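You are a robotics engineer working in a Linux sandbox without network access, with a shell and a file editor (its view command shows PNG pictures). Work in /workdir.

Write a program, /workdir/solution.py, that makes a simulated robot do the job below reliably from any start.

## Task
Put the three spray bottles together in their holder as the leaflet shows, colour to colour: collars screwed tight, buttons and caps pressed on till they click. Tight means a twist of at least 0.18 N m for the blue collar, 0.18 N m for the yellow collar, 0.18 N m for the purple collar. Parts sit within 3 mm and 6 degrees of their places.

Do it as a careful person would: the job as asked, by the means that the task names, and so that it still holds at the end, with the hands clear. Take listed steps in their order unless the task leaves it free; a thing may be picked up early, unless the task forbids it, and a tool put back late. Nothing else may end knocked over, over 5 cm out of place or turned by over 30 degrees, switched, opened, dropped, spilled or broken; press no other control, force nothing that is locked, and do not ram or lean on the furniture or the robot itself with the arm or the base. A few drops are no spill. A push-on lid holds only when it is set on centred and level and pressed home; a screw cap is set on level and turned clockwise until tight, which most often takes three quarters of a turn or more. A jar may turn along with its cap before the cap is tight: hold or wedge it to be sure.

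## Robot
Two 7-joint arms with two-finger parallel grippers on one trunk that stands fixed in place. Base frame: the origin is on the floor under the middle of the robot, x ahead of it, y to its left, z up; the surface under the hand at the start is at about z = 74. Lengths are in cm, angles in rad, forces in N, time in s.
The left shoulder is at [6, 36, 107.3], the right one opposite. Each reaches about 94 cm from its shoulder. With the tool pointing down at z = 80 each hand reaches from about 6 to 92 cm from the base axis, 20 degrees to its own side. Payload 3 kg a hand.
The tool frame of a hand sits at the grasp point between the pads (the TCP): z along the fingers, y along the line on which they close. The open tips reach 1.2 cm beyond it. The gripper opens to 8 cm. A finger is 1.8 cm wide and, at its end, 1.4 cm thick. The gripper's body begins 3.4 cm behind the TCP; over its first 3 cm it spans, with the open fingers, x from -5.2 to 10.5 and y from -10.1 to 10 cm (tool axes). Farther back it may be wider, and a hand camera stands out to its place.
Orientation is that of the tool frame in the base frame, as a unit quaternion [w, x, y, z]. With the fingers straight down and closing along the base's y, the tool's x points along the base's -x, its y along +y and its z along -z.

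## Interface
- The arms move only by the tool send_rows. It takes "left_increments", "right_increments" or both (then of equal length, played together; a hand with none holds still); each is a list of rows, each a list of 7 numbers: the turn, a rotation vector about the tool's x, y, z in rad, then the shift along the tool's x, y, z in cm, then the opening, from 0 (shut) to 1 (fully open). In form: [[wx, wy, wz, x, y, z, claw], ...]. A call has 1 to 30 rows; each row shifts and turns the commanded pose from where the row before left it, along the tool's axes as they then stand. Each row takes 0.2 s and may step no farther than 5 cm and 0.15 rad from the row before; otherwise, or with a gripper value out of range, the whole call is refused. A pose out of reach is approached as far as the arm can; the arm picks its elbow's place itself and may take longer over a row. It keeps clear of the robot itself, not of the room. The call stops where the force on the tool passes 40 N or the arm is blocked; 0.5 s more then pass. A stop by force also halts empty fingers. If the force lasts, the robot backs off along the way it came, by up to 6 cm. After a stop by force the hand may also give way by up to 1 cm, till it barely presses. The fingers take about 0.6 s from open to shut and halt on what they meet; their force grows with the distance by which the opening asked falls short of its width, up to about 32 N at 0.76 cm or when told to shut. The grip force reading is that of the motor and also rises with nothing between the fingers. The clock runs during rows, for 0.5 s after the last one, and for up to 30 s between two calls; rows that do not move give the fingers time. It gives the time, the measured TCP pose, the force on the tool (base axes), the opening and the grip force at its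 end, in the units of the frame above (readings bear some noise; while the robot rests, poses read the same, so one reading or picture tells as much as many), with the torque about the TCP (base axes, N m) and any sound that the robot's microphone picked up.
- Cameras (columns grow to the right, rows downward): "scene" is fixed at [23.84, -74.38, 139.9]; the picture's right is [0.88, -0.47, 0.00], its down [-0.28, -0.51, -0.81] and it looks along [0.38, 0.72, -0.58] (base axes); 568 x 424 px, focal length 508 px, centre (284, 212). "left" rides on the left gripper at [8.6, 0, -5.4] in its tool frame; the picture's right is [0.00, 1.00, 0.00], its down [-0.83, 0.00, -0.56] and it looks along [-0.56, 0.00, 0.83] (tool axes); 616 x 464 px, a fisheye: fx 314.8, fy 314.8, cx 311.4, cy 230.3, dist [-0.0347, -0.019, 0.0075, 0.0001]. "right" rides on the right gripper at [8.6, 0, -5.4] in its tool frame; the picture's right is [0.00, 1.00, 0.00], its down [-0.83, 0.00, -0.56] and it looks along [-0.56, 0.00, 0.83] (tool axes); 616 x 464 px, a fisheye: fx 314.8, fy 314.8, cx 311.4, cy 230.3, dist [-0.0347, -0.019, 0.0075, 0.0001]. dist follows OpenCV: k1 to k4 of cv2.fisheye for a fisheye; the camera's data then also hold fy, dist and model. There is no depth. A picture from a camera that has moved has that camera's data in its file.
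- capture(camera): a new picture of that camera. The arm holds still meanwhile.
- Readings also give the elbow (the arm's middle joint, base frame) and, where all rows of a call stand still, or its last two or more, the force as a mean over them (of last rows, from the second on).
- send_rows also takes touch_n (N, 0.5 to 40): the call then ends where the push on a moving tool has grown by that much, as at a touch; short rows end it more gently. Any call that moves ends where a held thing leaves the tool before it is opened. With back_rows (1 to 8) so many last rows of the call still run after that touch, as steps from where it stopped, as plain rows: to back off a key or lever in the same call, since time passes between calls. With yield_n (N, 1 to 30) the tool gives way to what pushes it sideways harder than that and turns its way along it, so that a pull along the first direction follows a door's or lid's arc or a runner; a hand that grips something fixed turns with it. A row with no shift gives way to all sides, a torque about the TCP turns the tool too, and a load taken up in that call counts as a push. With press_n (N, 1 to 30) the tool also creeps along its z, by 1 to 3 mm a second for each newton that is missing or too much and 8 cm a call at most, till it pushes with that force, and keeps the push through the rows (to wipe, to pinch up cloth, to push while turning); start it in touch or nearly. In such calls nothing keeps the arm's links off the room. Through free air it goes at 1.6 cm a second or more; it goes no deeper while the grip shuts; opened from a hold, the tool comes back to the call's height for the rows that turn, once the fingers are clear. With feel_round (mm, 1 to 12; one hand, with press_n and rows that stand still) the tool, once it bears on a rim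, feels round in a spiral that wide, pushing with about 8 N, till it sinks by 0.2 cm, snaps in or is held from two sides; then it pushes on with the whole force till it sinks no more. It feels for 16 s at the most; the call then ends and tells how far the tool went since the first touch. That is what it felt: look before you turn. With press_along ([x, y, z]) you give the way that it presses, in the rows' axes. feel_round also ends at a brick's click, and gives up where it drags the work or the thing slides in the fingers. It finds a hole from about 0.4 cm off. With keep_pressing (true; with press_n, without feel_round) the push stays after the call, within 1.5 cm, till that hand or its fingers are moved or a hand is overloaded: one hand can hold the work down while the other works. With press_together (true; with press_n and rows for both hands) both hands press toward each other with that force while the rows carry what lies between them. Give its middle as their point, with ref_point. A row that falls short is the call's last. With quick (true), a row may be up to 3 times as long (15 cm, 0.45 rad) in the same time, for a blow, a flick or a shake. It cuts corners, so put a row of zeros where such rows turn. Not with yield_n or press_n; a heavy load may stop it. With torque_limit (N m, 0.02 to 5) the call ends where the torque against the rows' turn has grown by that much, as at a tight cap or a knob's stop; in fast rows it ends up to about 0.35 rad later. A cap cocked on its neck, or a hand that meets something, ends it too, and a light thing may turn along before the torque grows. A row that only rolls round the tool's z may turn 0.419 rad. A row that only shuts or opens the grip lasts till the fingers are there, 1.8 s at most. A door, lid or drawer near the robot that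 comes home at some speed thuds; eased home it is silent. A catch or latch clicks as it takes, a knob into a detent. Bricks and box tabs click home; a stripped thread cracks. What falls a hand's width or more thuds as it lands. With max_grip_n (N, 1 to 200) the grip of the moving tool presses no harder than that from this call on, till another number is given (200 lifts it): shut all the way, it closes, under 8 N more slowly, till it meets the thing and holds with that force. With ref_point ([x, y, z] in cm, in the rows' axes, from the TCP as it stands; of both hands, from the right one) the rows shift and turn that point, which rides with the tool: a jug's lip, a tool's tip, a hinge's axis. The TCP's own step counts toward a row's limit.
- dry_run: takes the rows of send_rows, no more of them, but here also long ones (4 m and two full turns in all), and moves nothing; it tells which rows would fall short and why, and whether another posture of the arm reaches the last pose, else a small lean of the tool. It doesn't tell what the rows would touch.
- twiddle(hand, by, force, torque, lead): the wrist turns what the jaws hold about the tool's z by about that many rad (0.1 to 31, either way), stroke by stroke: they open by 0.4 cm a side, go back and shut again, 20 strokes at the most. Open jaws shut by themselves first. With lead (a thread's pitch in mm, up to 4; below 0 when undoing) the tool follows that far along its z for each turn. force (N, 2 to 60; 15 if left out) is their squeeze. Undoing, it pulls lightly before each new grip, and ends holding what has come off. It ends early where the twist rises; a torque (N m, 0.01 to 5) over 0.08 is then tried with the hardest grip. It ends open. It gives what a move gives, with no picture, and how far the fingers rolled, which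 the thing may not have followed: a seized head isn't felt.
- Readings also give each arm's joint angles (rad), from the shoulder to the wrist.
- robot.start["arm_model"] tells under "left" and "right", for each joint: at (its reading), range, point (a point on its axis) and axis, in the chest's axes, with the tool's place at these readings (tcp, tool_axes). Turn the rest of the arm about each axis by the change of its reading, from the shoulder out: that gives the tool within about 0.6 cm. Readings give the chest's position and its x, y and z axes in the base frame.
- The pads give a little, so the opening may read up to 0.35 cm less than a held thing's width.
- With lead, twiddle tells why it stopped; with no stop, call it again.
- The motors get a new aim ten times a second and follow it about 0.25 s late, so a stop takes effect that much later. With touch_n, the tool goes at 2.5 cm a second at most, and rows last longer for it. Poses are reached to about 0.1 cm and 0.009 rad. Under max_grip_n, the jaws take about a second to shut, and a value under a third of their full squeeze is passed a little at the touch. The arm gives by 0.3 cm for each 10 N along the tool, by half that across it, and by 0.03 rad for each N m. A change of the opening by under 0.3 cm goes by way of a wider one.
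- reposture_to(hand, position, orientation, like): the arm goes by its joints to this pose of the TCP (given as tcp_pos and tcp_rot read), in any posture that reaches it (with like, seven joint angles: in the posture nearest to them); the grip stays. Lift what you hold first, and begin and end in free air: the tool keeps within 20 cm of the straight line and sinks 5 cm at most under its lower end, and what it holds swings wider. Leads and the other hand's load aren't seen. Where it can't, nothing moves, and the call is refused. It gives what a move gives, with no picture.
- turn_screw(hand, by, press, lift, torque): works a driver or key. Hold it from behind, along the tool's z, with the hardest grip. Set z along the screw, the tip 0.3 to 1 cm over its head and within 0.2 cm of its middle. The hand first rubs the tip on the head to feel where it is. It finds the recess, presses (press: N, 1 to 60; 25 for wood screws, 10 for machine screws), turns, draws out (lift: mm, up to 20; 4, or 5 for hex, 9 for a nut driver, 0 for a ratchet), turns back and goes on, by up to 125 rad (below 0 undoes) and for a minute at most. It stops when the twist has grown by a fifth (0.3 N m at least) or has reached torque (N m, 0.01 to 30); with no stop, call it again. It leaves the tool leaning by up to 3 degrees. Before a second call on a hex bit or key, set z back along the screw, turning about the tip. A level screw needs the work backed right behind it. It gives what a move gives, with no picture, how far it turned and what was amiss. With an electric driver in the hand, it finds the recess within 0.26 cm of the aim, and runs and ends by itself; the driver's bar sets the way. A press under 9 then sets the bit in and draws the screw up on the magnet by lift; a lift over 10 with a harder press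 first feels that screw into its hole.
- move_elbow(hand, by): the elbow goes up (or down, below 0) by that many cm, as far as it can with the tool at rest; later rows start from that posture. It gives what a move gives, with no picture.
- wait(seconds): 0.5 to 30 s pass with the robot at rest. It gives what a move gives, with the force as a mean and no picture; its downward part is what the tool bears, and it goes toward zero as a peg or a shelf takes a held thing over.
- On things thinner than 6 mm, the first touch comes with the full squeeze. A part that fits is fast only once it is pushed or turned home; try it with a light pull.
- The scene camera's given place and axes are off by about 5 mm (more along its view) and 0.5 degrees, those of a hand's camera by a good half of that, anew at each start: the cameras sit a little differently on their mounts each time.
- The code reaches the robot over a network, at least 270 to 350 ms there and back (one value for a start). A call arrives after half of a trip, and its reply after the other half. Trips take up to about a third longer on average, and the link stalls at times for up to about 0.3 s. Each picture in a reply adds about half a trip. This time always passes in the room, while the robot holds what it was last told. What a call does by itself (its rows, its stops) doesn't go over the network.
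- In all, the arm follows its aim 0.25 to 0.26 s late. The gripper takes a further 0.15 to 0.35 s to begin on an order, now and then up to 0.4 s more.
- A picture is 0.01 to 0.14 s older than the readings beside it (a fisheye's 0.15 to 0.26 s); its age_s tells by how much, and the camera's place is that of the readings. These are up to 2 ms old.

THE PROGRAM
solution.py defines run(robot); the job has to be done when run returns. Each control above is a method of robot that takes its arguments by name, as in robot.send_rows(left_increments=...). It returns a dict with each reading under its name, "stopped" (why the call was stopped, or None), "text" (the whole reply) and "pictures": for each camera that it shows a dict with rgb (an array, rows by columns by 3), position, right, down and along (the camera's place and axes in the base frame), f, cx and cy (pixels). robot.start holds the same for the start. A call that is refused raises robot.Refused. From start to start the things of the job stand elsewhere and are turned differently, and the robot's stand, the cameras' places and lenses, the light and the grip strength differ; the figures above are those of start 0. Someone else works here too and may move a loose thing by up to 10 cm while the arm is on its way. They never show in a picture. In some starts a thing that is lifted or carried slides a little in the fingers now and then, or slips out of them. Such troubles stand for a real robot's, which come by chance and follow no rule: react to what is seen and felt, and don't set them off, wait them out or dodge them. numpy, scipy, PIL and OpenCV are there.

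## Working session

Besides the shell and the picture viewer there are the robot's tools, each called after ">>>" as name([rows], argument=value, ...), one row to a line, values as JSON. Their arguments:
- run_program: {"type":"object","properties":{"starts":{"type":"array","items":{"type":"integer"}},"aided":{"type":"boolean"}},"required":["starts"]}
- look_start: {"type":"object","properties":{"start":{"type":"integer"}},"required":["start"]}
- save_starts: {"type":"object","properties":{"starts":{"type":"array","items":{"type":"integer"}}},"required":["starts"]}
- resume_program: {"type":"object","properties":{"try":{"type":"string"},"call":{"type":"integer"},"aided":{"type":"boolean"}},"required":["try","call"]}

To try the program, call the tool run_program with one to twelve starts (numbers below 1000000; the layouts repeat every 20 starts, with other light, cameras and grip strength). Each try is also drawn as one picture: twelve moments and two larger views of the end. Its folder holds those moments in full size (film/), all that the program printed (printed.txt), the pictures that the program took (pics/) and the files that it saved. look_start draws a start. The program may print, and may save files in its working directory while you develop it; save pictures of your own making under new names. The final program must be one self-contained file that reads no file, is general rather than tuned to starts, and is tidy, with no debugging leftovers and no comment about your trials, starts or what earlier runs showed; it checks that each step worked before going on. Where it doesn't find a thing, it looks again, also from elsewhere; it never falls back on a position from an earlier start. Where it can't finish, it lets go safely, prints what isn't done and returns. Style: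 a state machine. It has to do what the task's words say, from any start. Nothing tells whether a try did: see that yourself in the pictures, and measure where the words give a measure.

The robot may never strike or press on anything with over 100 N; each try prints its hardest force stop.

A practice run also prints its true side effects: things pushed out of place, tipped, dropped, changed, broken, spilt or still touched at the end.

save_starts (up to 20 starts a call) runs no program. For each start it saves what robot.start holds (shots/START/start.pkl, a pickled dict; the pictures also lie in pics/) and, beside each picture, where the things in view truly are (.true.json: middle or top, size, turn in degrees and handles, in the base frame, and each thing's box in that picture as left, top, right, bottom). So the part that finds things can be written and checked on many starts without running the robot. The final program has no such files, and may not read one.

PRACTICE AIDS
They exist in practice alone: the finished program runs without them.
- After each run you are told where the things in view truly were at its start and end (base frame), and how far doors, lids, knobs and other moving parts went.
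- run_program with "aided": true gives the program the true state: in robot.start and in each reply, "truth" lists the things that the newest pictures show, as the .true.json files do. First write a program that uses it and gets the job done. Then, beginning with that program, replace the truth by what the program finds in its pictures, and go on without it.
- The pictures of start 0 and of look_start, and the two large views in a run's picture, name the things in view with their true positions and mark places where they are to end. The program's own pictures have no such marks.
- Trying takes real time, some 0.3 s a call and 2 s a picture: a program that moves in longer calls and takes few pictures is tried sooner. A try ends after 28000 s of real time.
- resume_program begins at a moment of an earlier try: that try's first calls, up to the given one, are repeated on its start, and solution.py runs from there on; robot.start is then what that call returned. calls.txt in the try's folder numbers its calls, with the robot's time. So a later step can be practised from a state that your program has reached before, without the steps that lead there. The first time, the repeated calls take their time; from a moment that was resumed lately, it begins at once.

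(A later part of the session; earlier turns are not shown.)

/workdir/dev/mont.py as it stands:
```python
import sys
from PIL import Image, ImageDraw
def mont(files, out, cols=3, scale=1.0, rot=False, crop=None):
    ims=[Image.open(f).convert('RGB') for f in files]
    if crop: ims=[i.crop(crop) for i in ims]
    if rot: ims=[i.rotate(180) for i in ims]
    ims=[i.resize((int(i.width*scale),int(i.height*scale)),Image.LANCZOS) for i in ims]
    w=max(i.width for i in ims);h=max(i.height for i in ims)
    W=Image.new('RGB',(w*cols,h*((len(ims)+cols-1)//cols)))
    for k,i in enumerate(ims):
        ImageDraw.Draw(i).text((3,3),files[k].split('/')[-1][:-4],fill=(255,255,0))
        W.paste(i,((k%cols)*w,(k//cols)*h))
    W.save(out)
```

View /tmp/a.png

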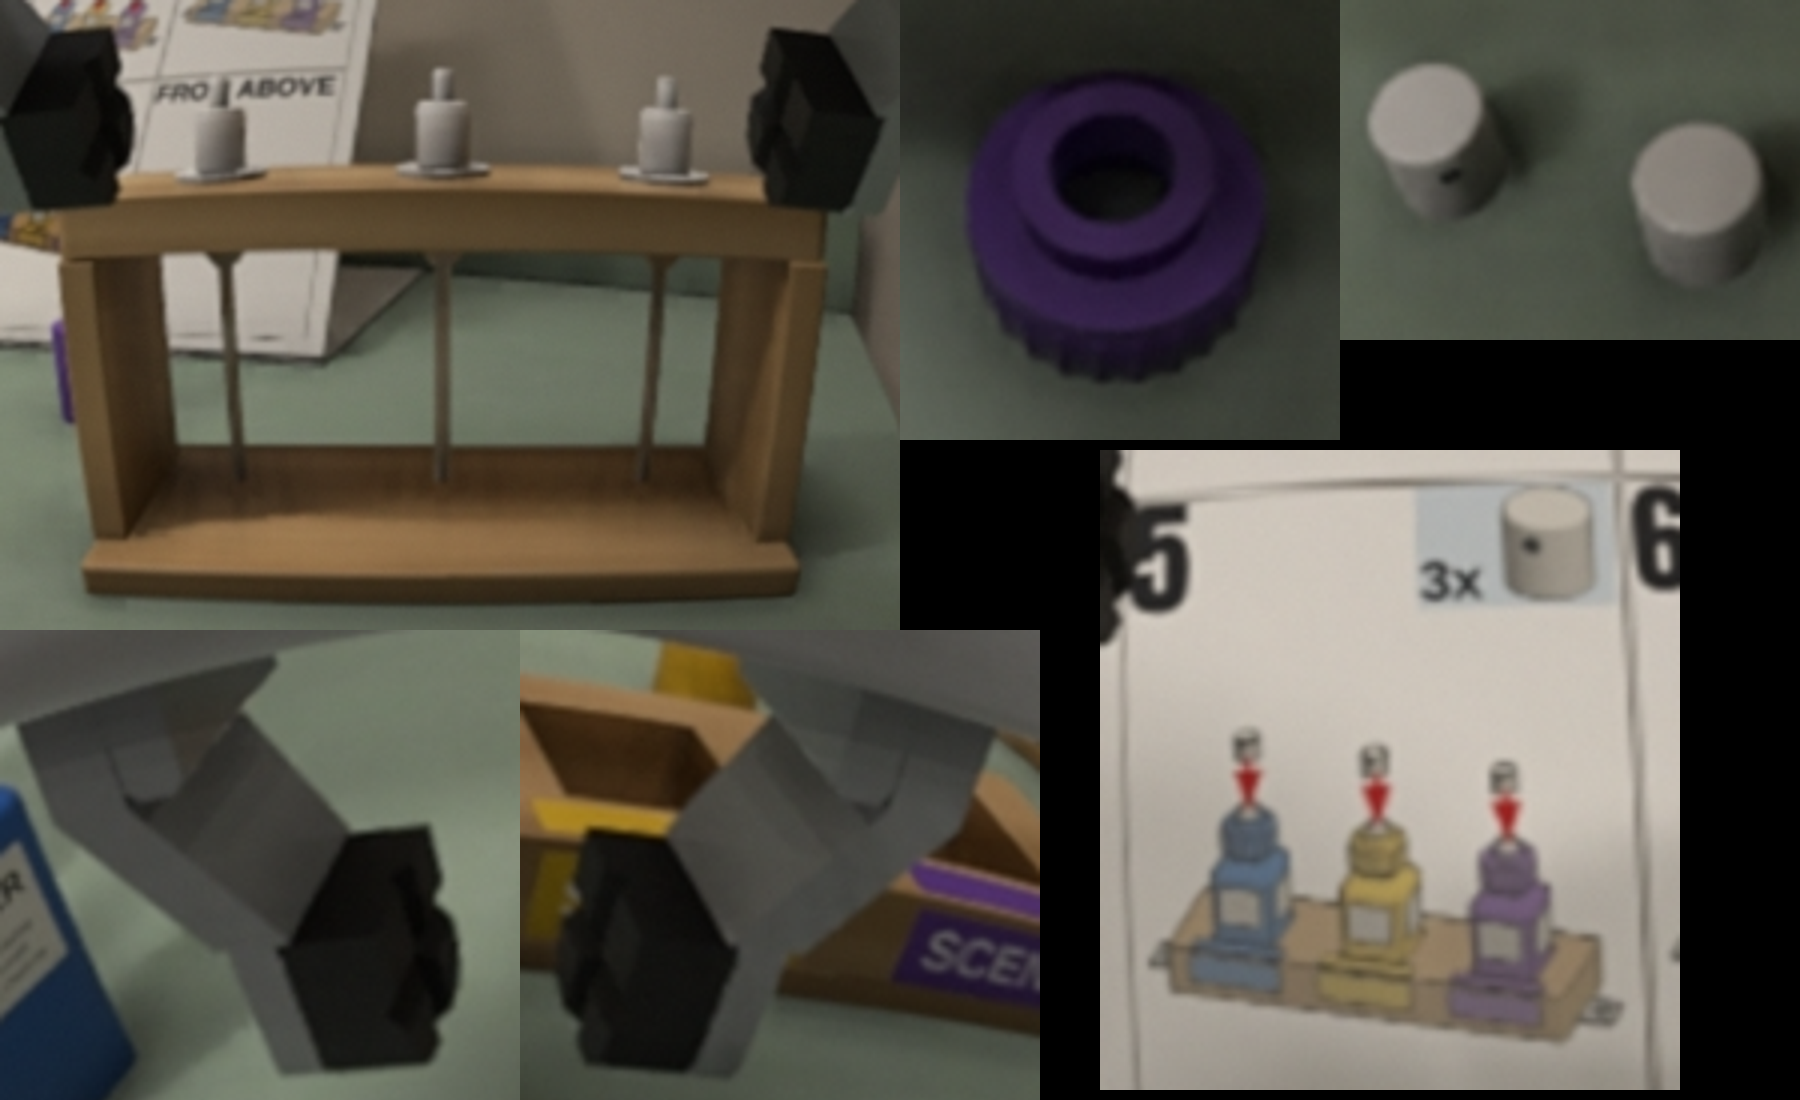

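```bash
cd /workdir && cat > dev/base.py <<'EOF'
import math, pickle, json
import numpy as np, cv2
from scipy.spatial.transform import Rotation as Rot
np.set_printoptions(precision=3, suppress=True, linewidth=200)
def quat_R(q):
    return Rot.from_quat([q[1], q[2], q[3], q[0]]).as_matrix()
R_DOWN = np.diag([-1.0, 1.0, -1.0])
def down(yaw=0.0, pitch=0.0, roll=0.0):
    return Rot.from_euler('z', yaw).as_matrix() @ R_DOWN @ Rot.from_euler('y', pitch).as_matrix() @ Rot.from_euler('x', roll).as_matrix()
LOG=[]
def savelog():
    pickle.dump(LOG,open('log.pkl','wb'))
class Arm:
    def __init__(s, robot, name):
        s.robot, s.name = robot, name
        s.take(robot.start); s.grip = min(1.0,s.r[name+'_grip_width']/8)
        s.cp, s.cR = s.p.copy(), s.R.copy()
    def take(s, r):
        s.r = r
        s.p = np.array(r[s.name+'_tcp_pos'], float); s.R = quat_R(r[s.name+'_tcp_rot'])
        s.f = np.array(r[s.name+'_force']); s.m = np.array(r[s.name+'_moment']); s.w = r[s.name+'_grip_width']
    def rows(s, rows, **kw):
        r = s.robot.send_rows(**{s.name+'_increments': [[float(v) for v in r] for r in rows]}, **kw)
        s.take(r); return r
    def move(s, p=None, R=None, grip=None, step=4.0, astep=0.14, still=0, **kw):
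        p = s.cp if p is None else np.array(p, float); R = s.cR if R is None else R
        if grip is not None: s.grip = grip
        rv = Rot.from_matrix(s.cR.T @ R).as_rotvec()
        n = max(1, int(math.ceil(max(np.linalg.norm(p-s.cp)/step, np.linalg.norm(rv)/astep))))
        rows = []; Rc = s.cR
        for i in range(n):
            rows.append(list(rv/n) + list(Rc.T @ (p-s.cp)/n) + [s.grip])
            Rc = Rc @ Rot.from_rotvec(rv/n).as_matrix()
        rows += [[0]*6+[s.grip]]*still
        s.cp, s.cR = p.copy(), R.copy()
        for i in range(0, len(rows), 30):
            r = s.rows(rows[i:i+30], **kw)
            if r['stopped']:
                s.cp, s.cR = s.p.copy(), s.R.copy(); break
        return r
    def wait(s,t=0.5):
        r=s.robot.wait(seconds=t); s.take(r); return r
    def err(s):
        return f"t={s.r['time_s']} p={s.p} dp={s.p-s.cp} dR={Rot.from_matrix(s.R@s.cR.T).as_rotvec()} f={s.f} m={s.m} w={s.w} g={s.r[s.name+'_grasp_force']} stop={s.r['stopped']}"
    def shot(s, tag, cam=None):
        cam = cam or s.name
        r = s.robot.capture(camera=cam); pic = r['pictures'][cam]
        LOG.append(dict(tag=tag, cam=cam, pic=pic, p=s.p.copy(), R=s.R.copy(), r={k:v for k,v in s.r.items() if k!='pictures'}, truth=r.get('truth')))
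        return pic
EOF
cat dev/base.py > solution.py; cat >> solution.py <<'EOF'
def run(robot):
    R = Arm(robot,'right'); L = Arm(robot,'left')
    L.move([45,40,105]); print(L.err()); L.wait(); print(L.err()); L.wait(); print(L.err())
    H=np.array([57.5,-6,77.0])
    def look(A,tag,target,yaw,pitch,dist,roll=0):
        Rm=down(yaw,pitch,roll)
        cam=np.array(target)-dist*(Rm@np.array([-0.56,0,0.83]))
        p=cam-Rm@np.array([8.6,0,-5.4])
        A.move([A.cp[0],A.cp[1],max(A.cp[2],p[2],93)]); A.move([p[0],p[1],A.cp[2]],Rm); A.move(p,still=2); print(tag,A.err()); A.wait(); print('   ',A.err())
        pic=A.shot(tag); print('   ',A.R.T@(pic['position']-A.p), A.R.T@pic['along'], A.R.T@pic['right'])
    for yaw,pitch,dist,roll in ((0,0,20,0),(0,0.45,18,0),(0.8,0.2,20,0),(1.57,0.2,22,0),(-0.8,0.2,20,0),(-1.57,0.2,22,0),(0,0,30,0),(0,-0.3,22,0),(0,0.2,20,0.3),(0,0.2,20,-0.3),(2.4,0.2,22,0),(1.2,0.3,25,0)):
        look(R,'holder',H,yaw,pitch,dist,roll)
    for yaw,pitch,dist in ((0,0,15),(0,-0.6,16),(0.9,0,15),(-0.9,0,15)):
        look(R,'collar',[43.1,3.7,75],yaw,pitch,dist)
    for yaw,pitch,dist in ((0,0,15),(0,-0.5,17),(1.2,0,15)):
        look(R,'cap',[50.4,-30.2,76],yaw,pitch,dist)
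    for yaw,pitch,dist in ((0,0,14),(1.2,0,14)):
        look(R,'button',[43.8,-11.8,75],yaw,pitch,dist)
    for yaw,pitch,dist in ((0.3,0,16),(0.3,-0.6,19),(1.2,0,16),(-0.6,0,16),(0.3,0.4,18)):
        look(R,'stand',[73.6,-38.1,84],yaw,pitch,dist)
    R.move([50,-35,100],down(0))
    for yaw,pitch,dist in ((0,0,20),(0,-0.6,22),(-1.2,0,20),(1.2,0,20),(0,0.5,16),(-2.4,-0.2,22)):
        look(L,'bottle',[58.6,29.8,80],yaw,pitch,dist)
    L.move([50,30,100],down(0))
    for g in (0.5,0.2,0.0):
        L.move(grip=g,still=5); print(L.err()); L.shot('fingers')
    savelog()
EOF
```

```text
(no output)
```

>>> run_program(starts=[0], aided=true)

```text
start 0: the program ran to its end; ended at 266 s after 171 calls; force stops 0; side effects: none; picture: runs/003_start0/film.png
truly, at the start (base frame, cm): blue bottle middle [52.2, 20.0, 78.6], turned 66.0 degrees; spray pump middle [71.9, -32.8, 80.9], turned -73.0 degrees; yellow bottle middle [58.6, 29.8, 78.6], turned 132.0 degrees; spray pump middle [73.6, -38.1, 80.9], turned -73.0 degrees; purple bottle middle [43.8, 25.2, 78.6], turned 65.0 degrees; spray pump middle [75.2, -43.3, 80.9], turned -73.0 degrees; blue collar middle [70.6, -2.6, 75.1], turned 99.0 degrees; spray button middle [64.0, -32.3, 74.7], turned 20.0 degrees; blue cap middle [50.4, -30.2, 75.8], turned -54.0 degrees; yellow collar middle [64.8, 4.1, 75.1], turned -8.0 degrees; spray button middle [63.1, -27.4, 74.7], turned -64.0 degrees; yellow cap middle [67.8, -12.7, 75.8], turned 120.0 degrees; purple collar middle [43.1, 3.7, 75.1], turned 144.0 degrees; spray button middle [43.8, -11.8, 74.7], turned 168.0 degrees; purple cap middle [78.6, -22.8, 75.8], turned -3.0 degrees; pump stand middle [73.6, -38.1, 78.8], turned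 -73.0 degrees
truly, at the end (base frame, cm): blue bottle middle [52.2, 20.0, 78.6], turned 66.0 degrees; spray pump middle [71.9, -32.8, 80.9], turned -73.0 degrees; yellow bottle middle [58.6, 29.8, 78.6], turned 132.0 degrees; spray pump middle [73.6, -38.1, 80.9], turned -73.0 degrees; purple bottle middle [43.8, 25.2, 78.6], turned 65.0 degrees; spray pump middle [75.2, -43.3, 80.9], turned -73.0 degrees; blue collar middle [70.6, -2.6, 75.1], turned 99.0 degrees; spray button middle [64.0, -32.3, 74.7], turned 20.0 degrees; blue cap middle [50.4, -30.2, 75.8], turned -54.0 degrees; yellow collar middle [64.8, 4.1, 75.1], turned -8.0 degrees; spray button middle [63.1, -27.4, 74.7], turned -64.0 degrees; yellow cap middle [67.8, -12.7, 75.8], turned 120.0 degrees; purple collar middle [43.1, 3.7, 75.1], turned 144.0 degrees; spray button middle [43.8, -11.8, 74.7], turned 168.0 degrees; purple cap middle [78.6, -22.8, 75.8], turned -3.0 degrees; pump stand middle [73.6, -38.1, 78.8], turned -73.0 degrees
0.01 -0.03] w=8.0 g=0.0 stop=None
    t=210.6 p=[55.94 29.7  91.11] dp=[-0.06 -0.1  -0.09] dR=[0. 0. 0.] f=[-0.3  0.   0.1] m=[ 0.02 -0.03 -0.02] w=8.0 g=0.1 stop=None
    [ 8.62 -0.01 -5.38] [-0.561 -0.     0.828] [-0.  1.  0.]
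bottle t=218.2 p=[48.21 29.87 88.45] dp=[-0.058  0.07  -0.063] dR=[ 0.003 -0.001 -0.001] f=[0.1 0.4 0.4] m=[ 0.02 -0.03  0.02] w=8.0 g=0.1 stop=None
    t=219.6 p=[48.21 29.86 88.45] dp=[-0.058  0.06  -0.063] dR=[ 0.003 -0.001 -0.003] f=[0.4 0.1 0.1] m=[ 0.01  0.   -0.01] w=8.0 g=0.0 stop=None
    [ 8.636 -0.014 -5.389] [-0.56   0.001  0.828] [ 0.001  1.    -0.   ]
bottle t=225.6 p=[57.54 32.33 91.06] dp=[-0.118  0.107 -0.14 ] dR=[-0.004  0.001  0.002] f=[0.7 0.  0.4] m=[ 0.02 -0.01 -0.02] w=8.0 g=0.0 stop=None
    t=226.9 p=[57.54 32.33 91.06] dp=[-0.118  0.107 -0.14 ] dR=[-0.004  0.001  0.002] f=[ 0.   0.3 -0.3] m=[-0.04  0.    0.04] w=8.0 g=0.1 stop=None
    [ 8.62  -0.006 -5.374] [-0.562 -0.001  0.827] [-0.     1.     0.001]
bottle t=234.3 p=[57.57 27.35 91.16] dp=[-0.088 -0.027 -0.04 ] dR=[-0.002 -0.004 -0.005] f=[0.9 0.3 0. ] m=[-0.01  0.02  0.03] w=8.0 g=0.1 stop=None
    t=235.7 p=[57.57 27.34 91.16] dp=[-0.088 -0.037 -0.04 ] dR=[-0.002 -0.004 -0.005] f=[-0.2 -0.4 -0.4] m=[ 0.   -0.01  0.04] w=8.0 g=0.0 stop=None
    [ 8.644 -0.    -5.385] [-0.562  0.002  0.827] [ 0.     1.    -0.002]
bottle t=241.7 p=[62.07 29.72 87.09] dp=[ 0.008 -0.08   0.002] dR=[-0.002  0.001  0.   ] f=[-0.1 -0.7 -0.4] m=[ 0.    0.02 -0.01] w=8.0 g=0.1 stop=None
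    t=243.1 p=[62.07 29.72 87.1 ] dp=[ 0.008 -0.08   0.012] dR=[-0.002  0.001  0.   ] f=[ 0.2 -0.9  0.6] m=[ 0.02  0.04 -0.03] w=8.0 g=0.1 stop=None
    [ 8.607 -0.015 -5.41 ] [-0.561  0.     0.828] [0. 1. 0.]
bottle t=251.0 p=[63.16 33.99 91.9 ] dp=[-0.012  0.002  0.035] dR=[ 0.001 -0.002  0.001] f=[-0.2  0.3  0.2] m=[ 0.    0.03 -0.02] w=8.0 g=0.0 stop=None
    t=252.3 p=[63.16 33.99 91.91] dp=[-0.012  0.002  0.045] dR=[ 0.001 -0.002  0.001] f=[-0.4  0.1  0.1] m=[-0.03 -0.03 -0.02] w=8.0 g=0.0 stop=None
    [ 8.666  0.046 -5.39 ] [-0.563 -0.002  0.827] [0.    1.    0.002]
t=259.7 p=[ 50.02  29.97 100.03] dp=[ 0.02 -0.03  0.03] dR=[0.002 0.004 0.   ] f=[-0.6  0.8  0.6] m=[ 0.05 -0.01  0.02] w=3.98 g=0.2 stop=None
t=262.7 p=[ 50.02  29.97 100.03] dp=[ 0.02 -0.03  0.03] dR=[0.002 0.004 0.   ] f=[-1.1 -0.3 -0.1] m=[ 0.    0.04 -0.01] w=1.6 g=0.0 stop=None
t=265.6 p=[ 50.02  29.97 100.03] dp=[ 0.02 -0.03  0.03] dR=[0.002 0.004 0.   ] f=[ 0.3 -1.2  0.8] m=[-0.01  0.   -0.01] w=0.0 g=25.4 stop=None
```

```bash
cd /workdir; ls runs/003_start0; head -48 runs/003_start0/printed.txt | cut -c1-130; python3 -c "
import sys,glob; sys.path.insert(0,'dev')
from mont import mont
f=sorted(glob.glob('runs/003_start0/pics/*.png'))[3:]
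print(len(f))
mont(f[:12],'/tmp/a.png',rot=True,cols=4,scale=0.75)
mont(f[12:],'/tmp/b.png',rot=True,cols=5,scale=0.62)
"
```

```text
calls.txt
film
film.png
log.pkl
pics
printed.txt
solution.py
t=2.3 p=[ 44.99  39.8  104.9 ] dp=[-0.01 -0.2  -0.1 ] dR=[-0.002 -0.002  0.   ] f=[ 0.5 -0.2 -0.6] m=[ 0.03 -0.02 -0.02] w=8.0 g=0
t=3.7 p=[ 44.98  39.8  104.9 ] dp=[-0.02 -0.2  -0.1 ] dR=[0. 0. 0.] f=[ 0.1  0.8 -0.3] m=[0.   0.   0.02] w=8.0 g=0.1 stop=None
t=5.0 p=[ 44.98  39.8  104.9 ] dp=[-0.02 -0.2  -0.1 ] dR=[0. 0. 0.] f=[0.2 0.2 0.4] m=[0.01 0.   0.02] w=8.0 g=0.0 stop=None
holder t=10.5 p=[54.92 -6.05 88.05] dp=[ 0.02 -0.05 -0.15] dR=[0. 0. 0.] f=[ 0.2 -0.6  0.3] m=[-0.02 -0.05  0.  ] w=8.01 g=0.1 sto
    t=11.9 p=[54.92 -6.05 88.06] dp=[ 0.02 -0.05 -0.14] dR=[0. 0. 0.] f=[-0.2 -0.6  0. ] m=[-0.01 -0.04 -0.02] w=8.01 g=0.2 stop=N
    [ 8.53  0.   -5.34] [-0.561 -0.     0.828] [0. 1. 0.]
holder t=17.0 p=[60.29 -6.17 86.03] dp=[-0.027 -0.17  -0.204] dR=[-0.002 -0.002  0.   ] f=[ 0.4  0.1 -0.5] m=[0.01 0.02 0.  ] w=8.
    t=18.3 p=[60.28 -6.17 86.04] dp=[-0.037 -0.17  -0.194] dR=[-0.002 -0.002  0.   ] f=[0.5 0.1 0.4] m=[-0.02  0.   -0.02] w=8.01 
    [ 8.524 -0.014 -5.391] [-0.561  0.001  0.828] [ 0.  1. -0.]
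holder t=23.8 p=[57.48 -6.3  88.38] dp=[ 0.205 -0.068 -0.113] dR=[-0.001 -0.002  0.003] f=[-0.5  0.2  0.6] m=[0. 0. 0.] w=8.01 g=0
    t=25.2 p=[57.48 -6.3  88.4 ] dp=[ 0.205 -0.068 -0.093] dR=[-0.001 -0.002  0.003] f=[-0.5  0.1  0.1] m=[ 0.    0.02 -0.04] w=8.
    [ 8.562 -0.019 -5.352] [-0.562  0.001  0.827] [-0.001  1.    -0.002]
holder t=30.4 p=[57.44 -7.23 90.42] dp=[-0.059 -0.139  0.077] dR=[ 0.     0.004 -0.001] f=[ 0.2 -0.4 -0.2] m=[ 0.01  0.01 -0.06] w
    t=31.8 p=[57.45 -7.23 90.43] dp=[-0.049 -0.139  0.087] dR=[ 0.     0.004 -0.001] f=[ 0.3  0.6 -1. ] m=[ 0.01 -0.03  0.  ] w=8.
    [ 8.595 -0.025 -5.361] [-0.561  0.001  0.828] [ 0.001  1.    -0.001]
holder t=39.2 p=[57.23 -5.74 88.56] dp=[-0.045  0.028  0.067] dR=[-0.002  0.001  0.001] f=[ 0.4 -0.1 -0.6] m=[-0.02  0.    0.01] w
    t=40.6 p=[57.23 -5.74 88.56] dp=[-0.045  0.028  0.067] dR=[-0.002  0.001  0.001] f=[0.6 0.1 0.9] m=[ 0.   -0.03  0.01] w=8.01 
    [ 8.531  0.042 -5.336] [-0.562 -0.001  0.827] [-0.001  1.     0.   ]
holder t=45.9 p=[57.5  -5.14 90.32] dp=[ 0.001 -0.231 -0.023] dR=[0.001 0.005 0.001] f=[0.1 0.5 0.6] m=[0.01 0.05 0.05] w=8.01 g=0
    t=47.2 p=[57.5  -5.14 90.34] dp=[ 0.001 -0.231 -0.003] dR=[0.001 0.005 0.004] f=[ 0.3 -0.1 -0.2] m=[-0.01  0.    0.  ] w=8.01 
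    [ 8.557  0.049 -5.379] [-0.562 -0.001  0.827] [-0.001  1.     0.001]
holder t=53.7 p=[49.37 -6.16 96.56] dp=[ 0.07 -0.16  0.06] dR=[ 0.004  0.002 -0.006] f=[-0.2 -0.3 -0.2] m=[ 0.02  0.03 -0.05] w=8.
    t=55.0 p=[49.37 -6.16 96.57] dp=[ 0.07 -0.16  0.07] dR=[ 0.004  0.002 -0.006] f=[0.5 0.1 0. ] m=[0.   0.02 0.03] w=8.01 g=0.0 
    [ 8.551 -0.04  -5.333] [-0.561  0.001  0.828] [0.002 1.    0.   ]
holder t=59.8 p=[50.16 -5.94 88.24] dp=[0.014 0.06  0.054] dR=[-0.002  0.003 -0.   ] f=[-0.5 -0.6 -0.2] m=[0.01 0.   0.01] w=8.01 
    t=61.2 p=[50.16 -5.94 88.25] dp=[0.014 0.06  0.064] dR=[-0.002  0.003 -0.   ] f=[ 0.  -0.2 -0.1] m=[-0.02 -0.01 -0.05] w=8.01 
    [ 8.527 -0.018 -5.351] [-0.561 -0.     0.828] [-0.  1.  0.]
holder t=66.6 p=[57.06 -2.52 88.2 ] dp=[-0.018  0.17   0.197] dR=[ 0.001  0.001 -0.   ] f=[-1.3 -0.2  0.3] m=[0.   0.01 0.03] w=8.
    t=67.9 p=[57.06 -2.52 88.21] dp=[-0.018  0.17   0.207] dR=[ 0.001  0.001 -0.   ] f=[ 0.4  0.1 -0.3] m=[ 0.04 -0.03  0.01] w=8.
    [ 8.524 -0.037 -5.361] [-0.561 -0.     0.828] [0.001 1.    0.   ]
holder t=73.2 p=[57.12 -9.23 87.94] dp=[ 0.042  0.08  -0.063] dR=[ 0.002  0.003 -0.002] f=[0.5 0.3 0.8] m=[0.02 0.02 0.01] w=8.01 
    t=74.6 p=[57.12 -9.23 87.95] dp=[ 0.042  0.08  -0.053] dR=[ 0.002  0.003 -0.002] f=[ 0.   1.2 -0.1] m=[-0.02  0.01  0.  ] w=8.
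    [ 8.554  0.016 -5.361] [-0.561 -0.     0.828] [-0.  1.  0.]
holder t=82.3 p=[58.26 -6.62 90.37] dp=[-0.044  0.117  0.027] dR=[-0.004  0.006 -0.004] f=[ 0.1  0.  -0.9] m=[-0.02 -0.01  0.01] w
    t=83.6 p=[58.25 -6.62 90.38] dp=[-0.054  0.117  0.037] dR=[-0.004  0.006 -0.004] f=[-0.3 -0.9 -0.1] m=[-0.01  0.04  0.01] w=8.
    [ 8.634 -0.033 -5.345] [-0.562  0.001  0.827] [ 0.001  1.    -0.001]
holder t=89.5 p=[57.24 -6.67 93.31] dp=[-0.034 -0.09   0.05 ] dR=[-0.001  0.003 -0.001] f=[ 0.1  0.8 -0.2] m=[0.03 0.01 0.04] w=8.
    t=90.8 p=[57.24 -6.68 93.31] dp=[-0.034 -0.1    0.05 ] dR=[-0.001  0.003 -0.001] f=[-0.5  0.1 -0.3] m=[0.   0.   0.03] w=8.01 
    [ 8.574 -0.051 -5.339] [-0.562  0.002  0.827] [ 0.002  1.    -0.001]
collar t=97.0 p=[43.27  3.5  82.27] dp=[-0.03 -0.2   0.22] dR=[-0.004  0.006  0.002] f=[-0.4  0.4  1.5] m=[ 0.01  0.02 -0.02] w=8.
    t=98.3 p=[43.27  3.5  82.27] dp=[-0.03 -0.2   0.22] dR=[-0.002  0.006  0.002] f=[ 0.4  0.1 -1.2] m=[0.02 0.   0.02] w=8.01 g=0
    [ 8.532 -0.024 -5.379] [-0.56  -0.001  0.829] [-0.     1.     0.001]
collar t=106.5 p=[38.26  3.76 81.32] dp=[-0.093  0.06   0.02 ] dR=[-0.001  0.003 -0.004] f=[-0.7  0.   0. ] m=[ 0.   -0.01  0.01] 
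    t=107.9 p=[38.26  3.77 81.32] dp=[-0.093  0.07   0.02 ] dR=[-0.001  0.003 -0.004] f=[ 1.   0.5 -1. ] m=[-0.01  0.03  0.02] w=8
    [ 8.527 -0.044 -5.333] [-0.561  0.002  0.828] [ 0.001  1.    -0.002]
collar t=114.3 p=[43.12  4.03 81.88] dp=[-0.104  0.173 -0.17 ] dR=[-0.001  0.002  0.   ] f=[-0.3 -1.4  0.4] m=[0.   0.04 0.  ] w=8
    t=115.6 p=[43.12  4.02 81.89] dp=[-0.104  0.163 -0.16 ] dR=[-0.001  0.002  0.   ] f=[0.3 0.3 0.4] m=[-0.02 -0.02  0.01] w=8.01
    [ 8.567 -0.067 -5.345] [-0.561  0.002  0.828] [ 0.001  1.    -0.002]
35
```

View /tmp/b.png

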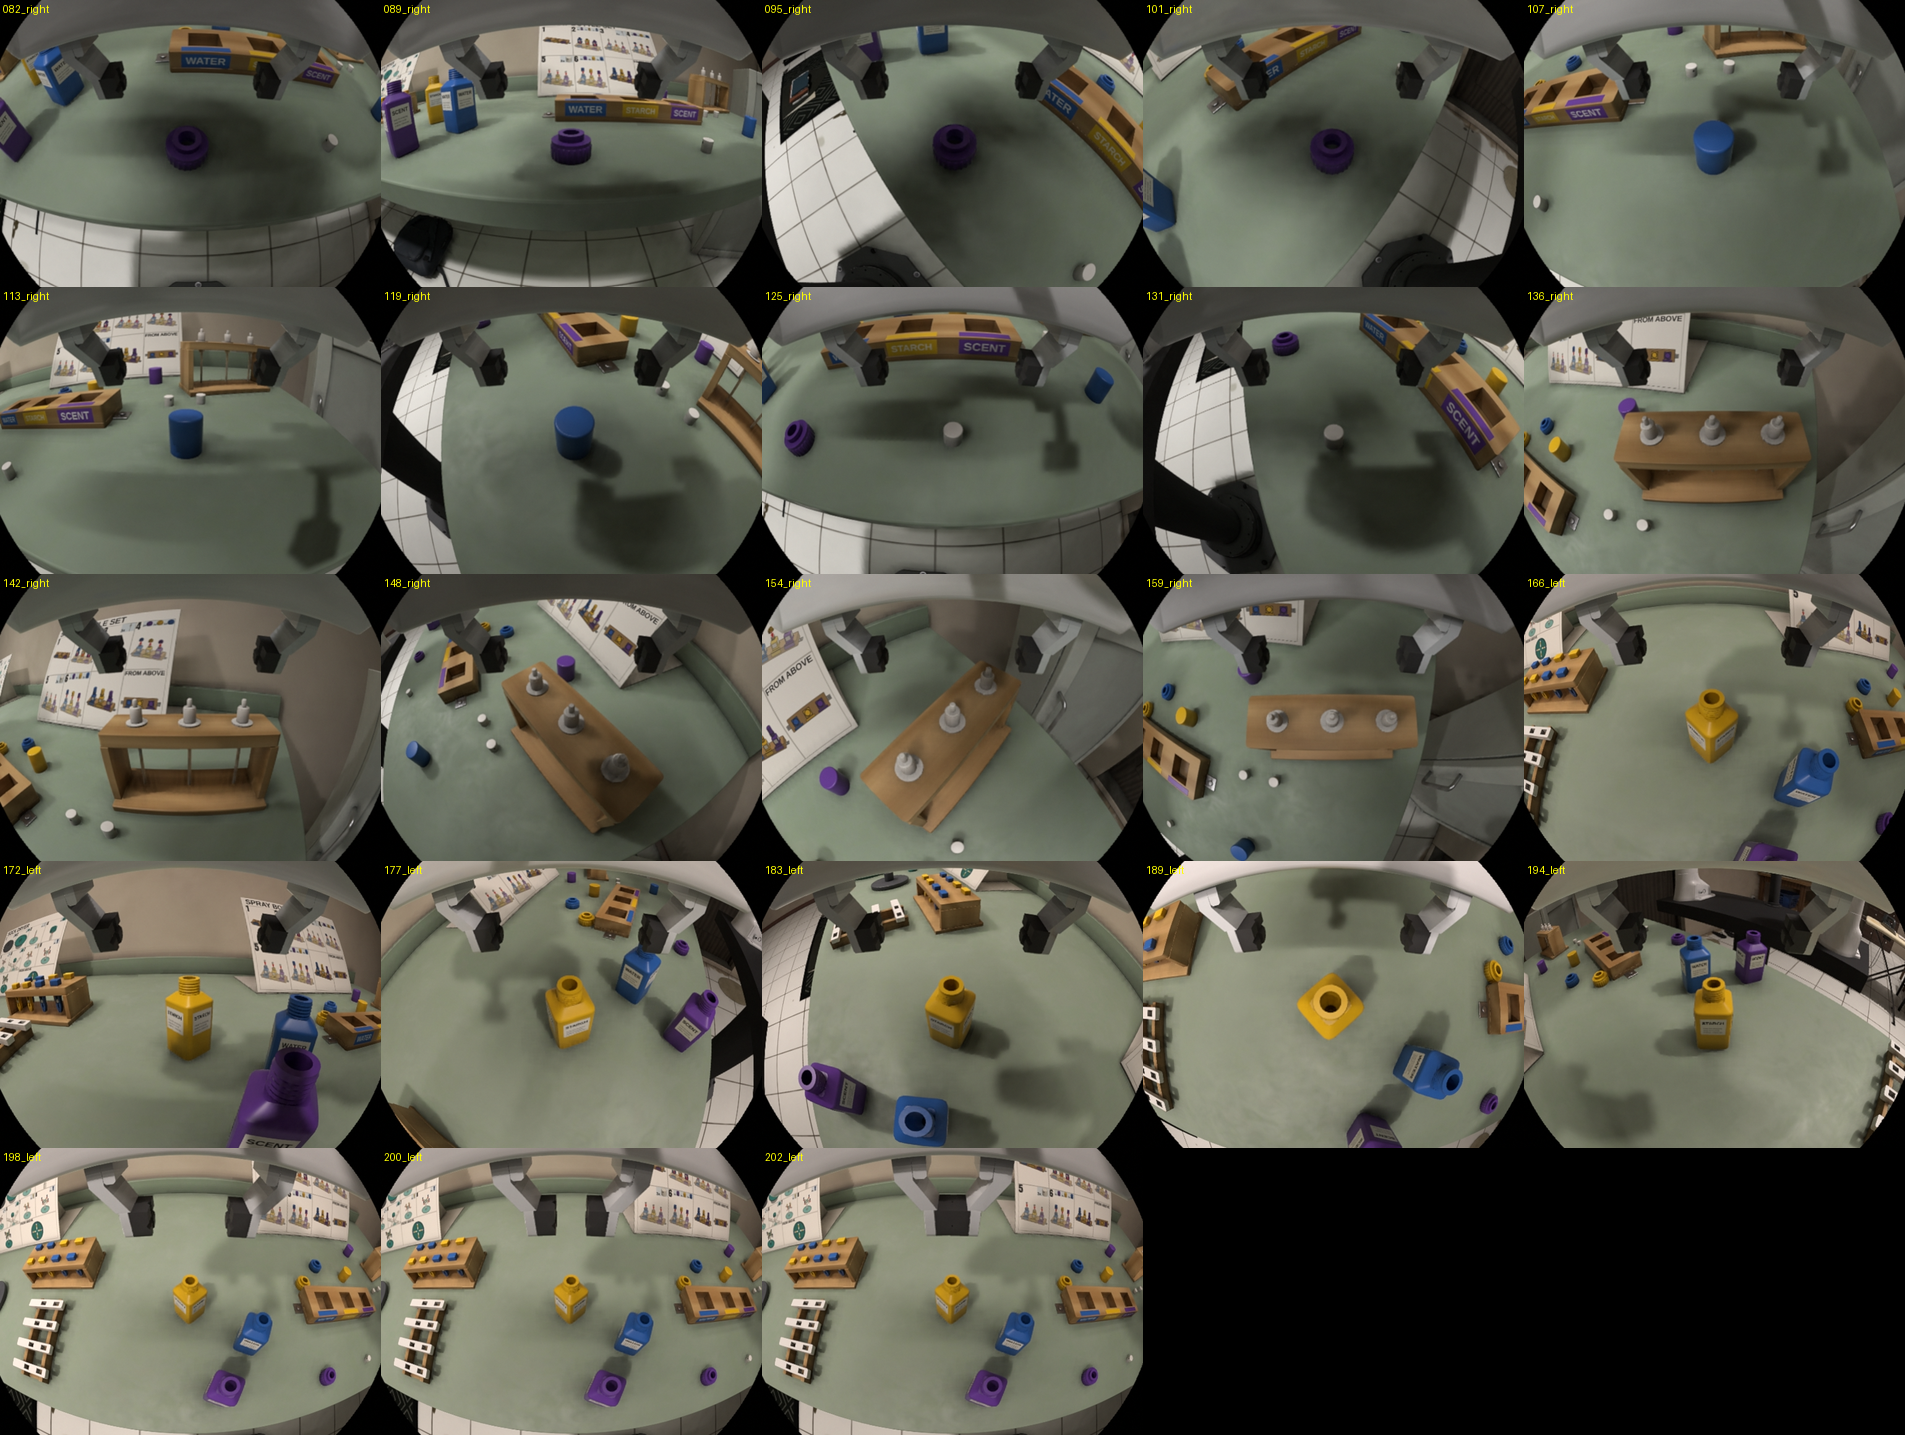

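```bash
cd /workdir && cat > dev/vis0.py <<'EOF'
import pickle, numpy as np, cv2
from scipy.spatial.transform import Rotation as Rot
np.set_printoptions(precision=3, suppress=True, linewidth=200)
class View:
    def __init__(s,pic,corr=np.zeros(6)):
        s.pic=pic; s.rgb=pic['rgb']; s.f=pic['f']; s.c=np.array([pic['cx'],pic['cy']]); s.k=pic.get('dist')
        s.C0=np.array(pic['position'],float); A=np.array([pic['right'],pic['down'],pic['along']],float).T
        u,_,vt=np.linalg.svd(A); s.A0=u@vt; s.set(corr)
    def set(s,corr):
        s.C=s.C0+s.A0@corr[:3]; s.A=s.A0@Rot.from_rotvec(corr[3:6]).as_matrix()
    def proj(s,P):
        q=(P-s.C)@s.A
        if s.k is None: return s.c+s.f*q[...,:2]/q[...,2:]
        r=np.hypot(q[...,0],q[...,1])+1e-12; t=np.arctan2(r,q[...,2]); t2=t*t; k=s.k
        d=t*(1+t2*(k[0]+t2*(k[1]+t2*(k[2]+t2*k[3]))))
        return s.c+(s.f*d/r)[...,None]*q[...,:2]
    def plane(s,o,ex,ey,nx,ny):
        j,i=np.meshgrid(np.arange(nx),np.arange(ny))
        uv=s.proj(np.array(o)+j[...,None]*np.array(ex)+i[...,None]*np.array(ey)).astype(np.float32)
        return cv2.remap(s.rgb,uv[...,0],uv[...,1],cv2.INTER_CUBIC)
def grid(im,ppc,x0,y0,sx=1,sy=1):
    im=im.copy()
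    for k in range(-40,40):
        j=int(round((k-x0)*sx*ppc)); i=int(round((k-y0)*sy*ppc))
        if 0<=j<im.shape[1]: im[::4,j]=(255,0,0); cv2.putText(im,str(k),(j+2,12),0,0.4,(255,255,0))
        if 0<=i<im.shape[0]: im[i,::4]=(255,0,0); cv2.putText(im,str(k),(2,i-2),0,0.4,(255,255,0))
    return im
EOF
python3 -c "
import sys; sys.path.insert(0,'dev')
from vis0 import *
from PIL import Image
L=pickle.load(open('runs/003_start0/log.pkl','rb'))
V=[View(l['pic']) for l in L]
ims=[]
for k in (1,3,5):
    im=V[k].plane([57.5+5,-6+16,77],[0,-1/45,0],[-1/45,0,0],32*45,10*45)
    ims.append(grid(im,45,-16,-5))
Image.fromarray(np.vstack(ims)).save('/tmp/a.png')
"
```

```text
(no output)
```

View /tmp/a.png

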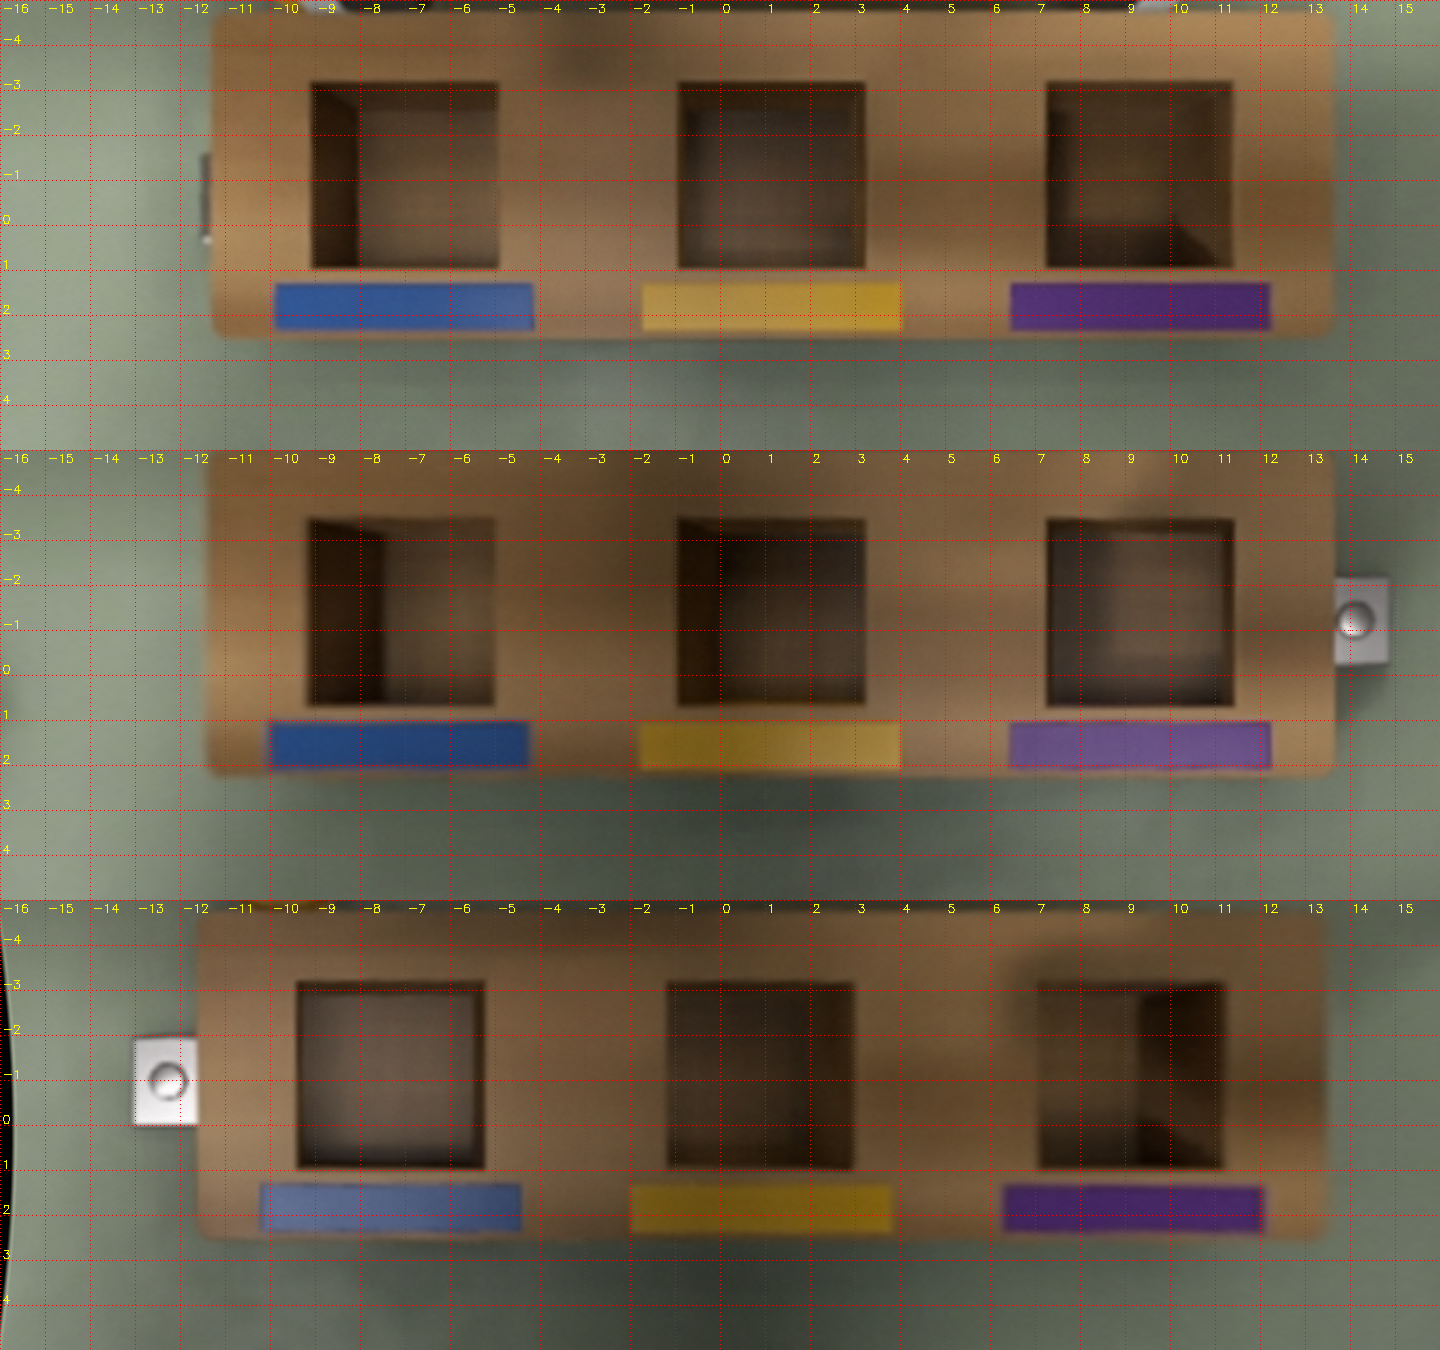

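```bash
cd /workdir && cat > dev/ba0.py <<'EOF'
import sys; sys.path.insert(0,'dev')
from vis0 import *
from scipy.optimize import least_squares
from PIL import Image
def edges(v,P,T,reach):
    if not hasattr(v,'img'): v.img=cv2.GaussianBlur(v.rgb.astype(np.float32),(0,0),0.6)
    uv=v.proj(P); t=v.proj(P+0.01*T)-uv; t/=np.linalg.norm(t,axis=1)[:,None]+1e-12
    n=np.c_[-t[:,1],t[:,0]]
    s=np.arange(-reach-1,reach+1.01,0.5)
    prof=0
    for a in (-1,0,1):
        g=(uv[:,None]+s[None,:,None]*n[:,None]+a*t[:,None]).astype(np.float32)
        prof=prof+cv2.remap(v.img,g[...,0],g[...,1],cv2.INTER_CUBIC,borderMode=cv2.BORDER_REPLICATE)/3
    d=np.linalg.norm(prof[:,2:]-prof[:,:-2],axis=2); s=s[1:-1]
    peak=(d[:,1:-1]>=d[:,:-2])&(d[:,1:-1]>=d[:,2:])
    sc=np.where(peak,d[:,1:-1]*np.exp(-0.5*(s[1:-1]/reach)**2),0)
    i=sc.argmax(1)+1; k=np.arange(len(P))
    a,b,c=d[k,i-1],d[k,i],d[k,i+1]
    off=s[i]+0.25*(a-c)/np.minimum(a-2*b+c,-1e-6)
    ok=(sc.max(1)>3)&(uv[:,0]>8)&(uv[:,0]<608)&(uv[:,1]>8)&(uv[:,1]<456)&(np.linalg.norm(uv-v.c,axis=1)<300)
    return uv+off[:,None]*n,n,ok,b
def seg(a,b,n):
    a=np.array(a,float);b=np.array(b,float); s=np.linspace(0.1,0.9,n)[:,None]
    return a+s*(b-a), np.tile((b-a)/np.linalg.norm(b-a),(n,1))
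def holder(h,d):
    sp,pw,sw,s0,s1=d
    S=[]
    for k in (-1,0,1):
        y=k*sp; w=pw/2
        c=[(-w,y-w,0),(w,y-w,0),(w,y+w,0),(-w,y+w,0)]
        S+=[seg(c[i],c[(i+1)%4],8) for i in range(4)]
        S+=[seg((-s0,y-sw/2,0),(-s0,y+sw/2,0),10),seg((-s0,y-sw/2,0),(-s1,y-sw/2,0),3),seg((-s0,y+sw/2,0),(-s1,y+sw/2,0),3)]
    P=np.vstack([s[0] for s in S]);T=np.vstack([s[1] for s in S])
    R=Rot.from_rotvec([0,0,h[3]]).as_matrix()
    return P@R.T+h[:3],T@R.T
if __name__=='__main__':
  L=pickle.load(open('runs/003_start0/log.pkl','rb'))[:12]
  for mode in ('cam','tcp','tcppos','cam+f','free'):
    V=[View(l['pic']) for l in L]
    if mode.startswith('tcp'):
        M=np.mean([l['R'].T@v.A0 for l,v in zip(L,V)],0)
        for l,v in zip(L,V):
            if mode=='tcp': v.A0=l['R']@M
            v.C0=l['p']+v.A0@M.T@np.array([8.6,0,-5.38])
    x=np.r_[58.55,-7.0,77,0, 8.2,4.2,5.75,2.4,3.4, np.zeros(6),0, np.zeros(36 if mode=='free' else 0)]
    def setv(x):
        for i,v in enumerate(V):
            v.f=314.8*(1+x[15]); v.set(x[9:15])
            if mode=='free': v.C=v.C+x[16+3*i:19+3*i]
    for reach in (6,4,3,2,2):
        setv(x); P,T=holder(x[:4],x[4:9]); E=[edges(v,P,T,reach) for v in V]
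        def res(x,split=False):
            setv(x); P,T=holder(x[:4],x[4:9])
            r=[((v.proj(P)-e[0])*e[1]).sum(1)[e[2]] for v,e in zip(V,E)]
            if split: return r
            return np.concatenate(r+[[x[15]*(10 if 'f' in mode else 1e5)],x[16:]*3])
        x=least_squares(res,x,loss='cauchy',f_scale=0.4).x
    print(mode,x[:16]); print('  ',np.array([1.48*np.median(abs(r)) for r in res(x,True)]))
    if mode=='free': print(x[16:].reshape(-1,3).T)
EOF
python3 dev/ba0.py
```

```text
cam [58.804 -7.025 77.177  0.     8.493  4.333  5.993  2.495  3.968  0.089  0.126 -0.875 -0.002  0.003  0.    -0.   ]
   [0.313 0.164 0.266 0.328 0.207 0.317 0.333 0.346 0.332 0.347 0.25  0.223]
tcp [58.78  -7.011 77.174 -0.001  8.513  4.341  6.006  2.498  3.799  0.126  0.156 -0.874 -0.001  0.002  0.001 -0.   ]
   [0.361 0.197 0.339 0.303 0.329 0.413 0.284 0.22  0.389 0.183 0.322 0.221]
tcppos [58.765 -7.012 77.167 -0.002  8.5    4.335  5.996  2.493  3.759  0.13   0.161 -0.84  -0.001  0.001  0.002 -0.   ]
   [0.417 0.213 0.274 0.28  0.207 0.378 0.259 0.247 0.267 0.196 0.27  0.145]
cam+f [58.807 -7.028 77.179 -0.     8.515  4.344  6.008  2.501  3.946  0.088  0.128 -0.855 -0.002  0.003  0.001 -0.003]
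   [0.295 0.174 0.247 0.31  0.203 0.315 0.358 0.333 0.3   0.346 0.241 0.199]
free [58.807 -7.028 77.189 -0.     8.496  4.333  5.996  2.493  3.844  0.119  0.179 -0.838 -0.     0.002  0.    -0.002]
   [0.234 0.129 0.17  0.222 0.15  0.242 0.215 0.219 0.182 0.175 0.163 0.136]
[[-0.023 -0.013 -0.005  0.021  0.002 -0.006  0.025 -0.013 -0.009  0.017 -0.003  0.007]
 [-0.006  0.002 -0.023  0.01  -0.007 -0.008  0.037  0.021 -0.009 -0.006 -0.002 -0.008]
 [ 0.024  0.    -0.005 -0.007  0.008 -0.04   0.024  0.009 -0.022  0.008 -0.005  0.004]]
```

```bash
cd /workdir && python3 -c "
import sys; sys.path.insert(0,'dev')
from vis0 import *
from PIL import Image
L=pickle.load(open('runs/003_start0/log.pkl','rb'))
L2=[]
import json
corr=np.array([0.089,0.126,-0.875,-0.002,0.003,0])
def side(v,c,z0,z1,hw,ppc):
    d=np.array(c)-v.C[:2]; d/=np.linalg.norm(d); e=np.array([d[1],-d[0],0])
    im=v.plane(np.r_[c,z1]-hw*e,e/ppc,[0,0,-1/ppc],int(2*hw*ppc),int((z1-z0)*ppc))
    im=np.clip(im*1.6,0,255).astype(np.uint8)
    return grid(im,ppc,-hw,z1-74,1,-1)
pic=json.load(open('runs/002_start0/pics/047_right.json')); pic['rgb']=np.array(Image.open('runs/002_start0/pics/047_right.png').convert('RGB'))
W=Image.new('RGB',(1900,1200))
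W.paste(Image.fromarray(side(View(pic,corr),[73.6,-38.1],74,87,2,90)),(0,0))
W.paste(Image.fromarray(side(View(L[13]['pic'],corr),[43.1,3.7],73,77.5,2.5,110)),(380,0))
W.paste(Image.fromarray(side(View(L[17]['pic'],corr),[50.4,-30.2],73,78.5,2.5,110)),(380,520))
print([l['tag'] for l in L])
W.paste(Image.fromarray(side(View(L[27]['pic'],corr*[0,0,0,0,0,0]),[58.6,29.8],72,84.5,4,90)),(950,0))
W.save('/tmp/a.png')
"
```

```text
['holder', 'holder', 'holder', 'holder', 'holder', 'holder', 'holder', 'holder', 'holder', 'holder', 'holder', 'holder', 'collar', 'collar', 'collar', 'collar', 'cap', 'cap', 'cap', 'button', 'button', 'stand', 'stand', 'stand', 'stand', 'stand', 'bottle', 'bottle', 'bottle', 'bottle', 'bottle', 'bottle', 'fingers', 'fingers', 'fingers']
```

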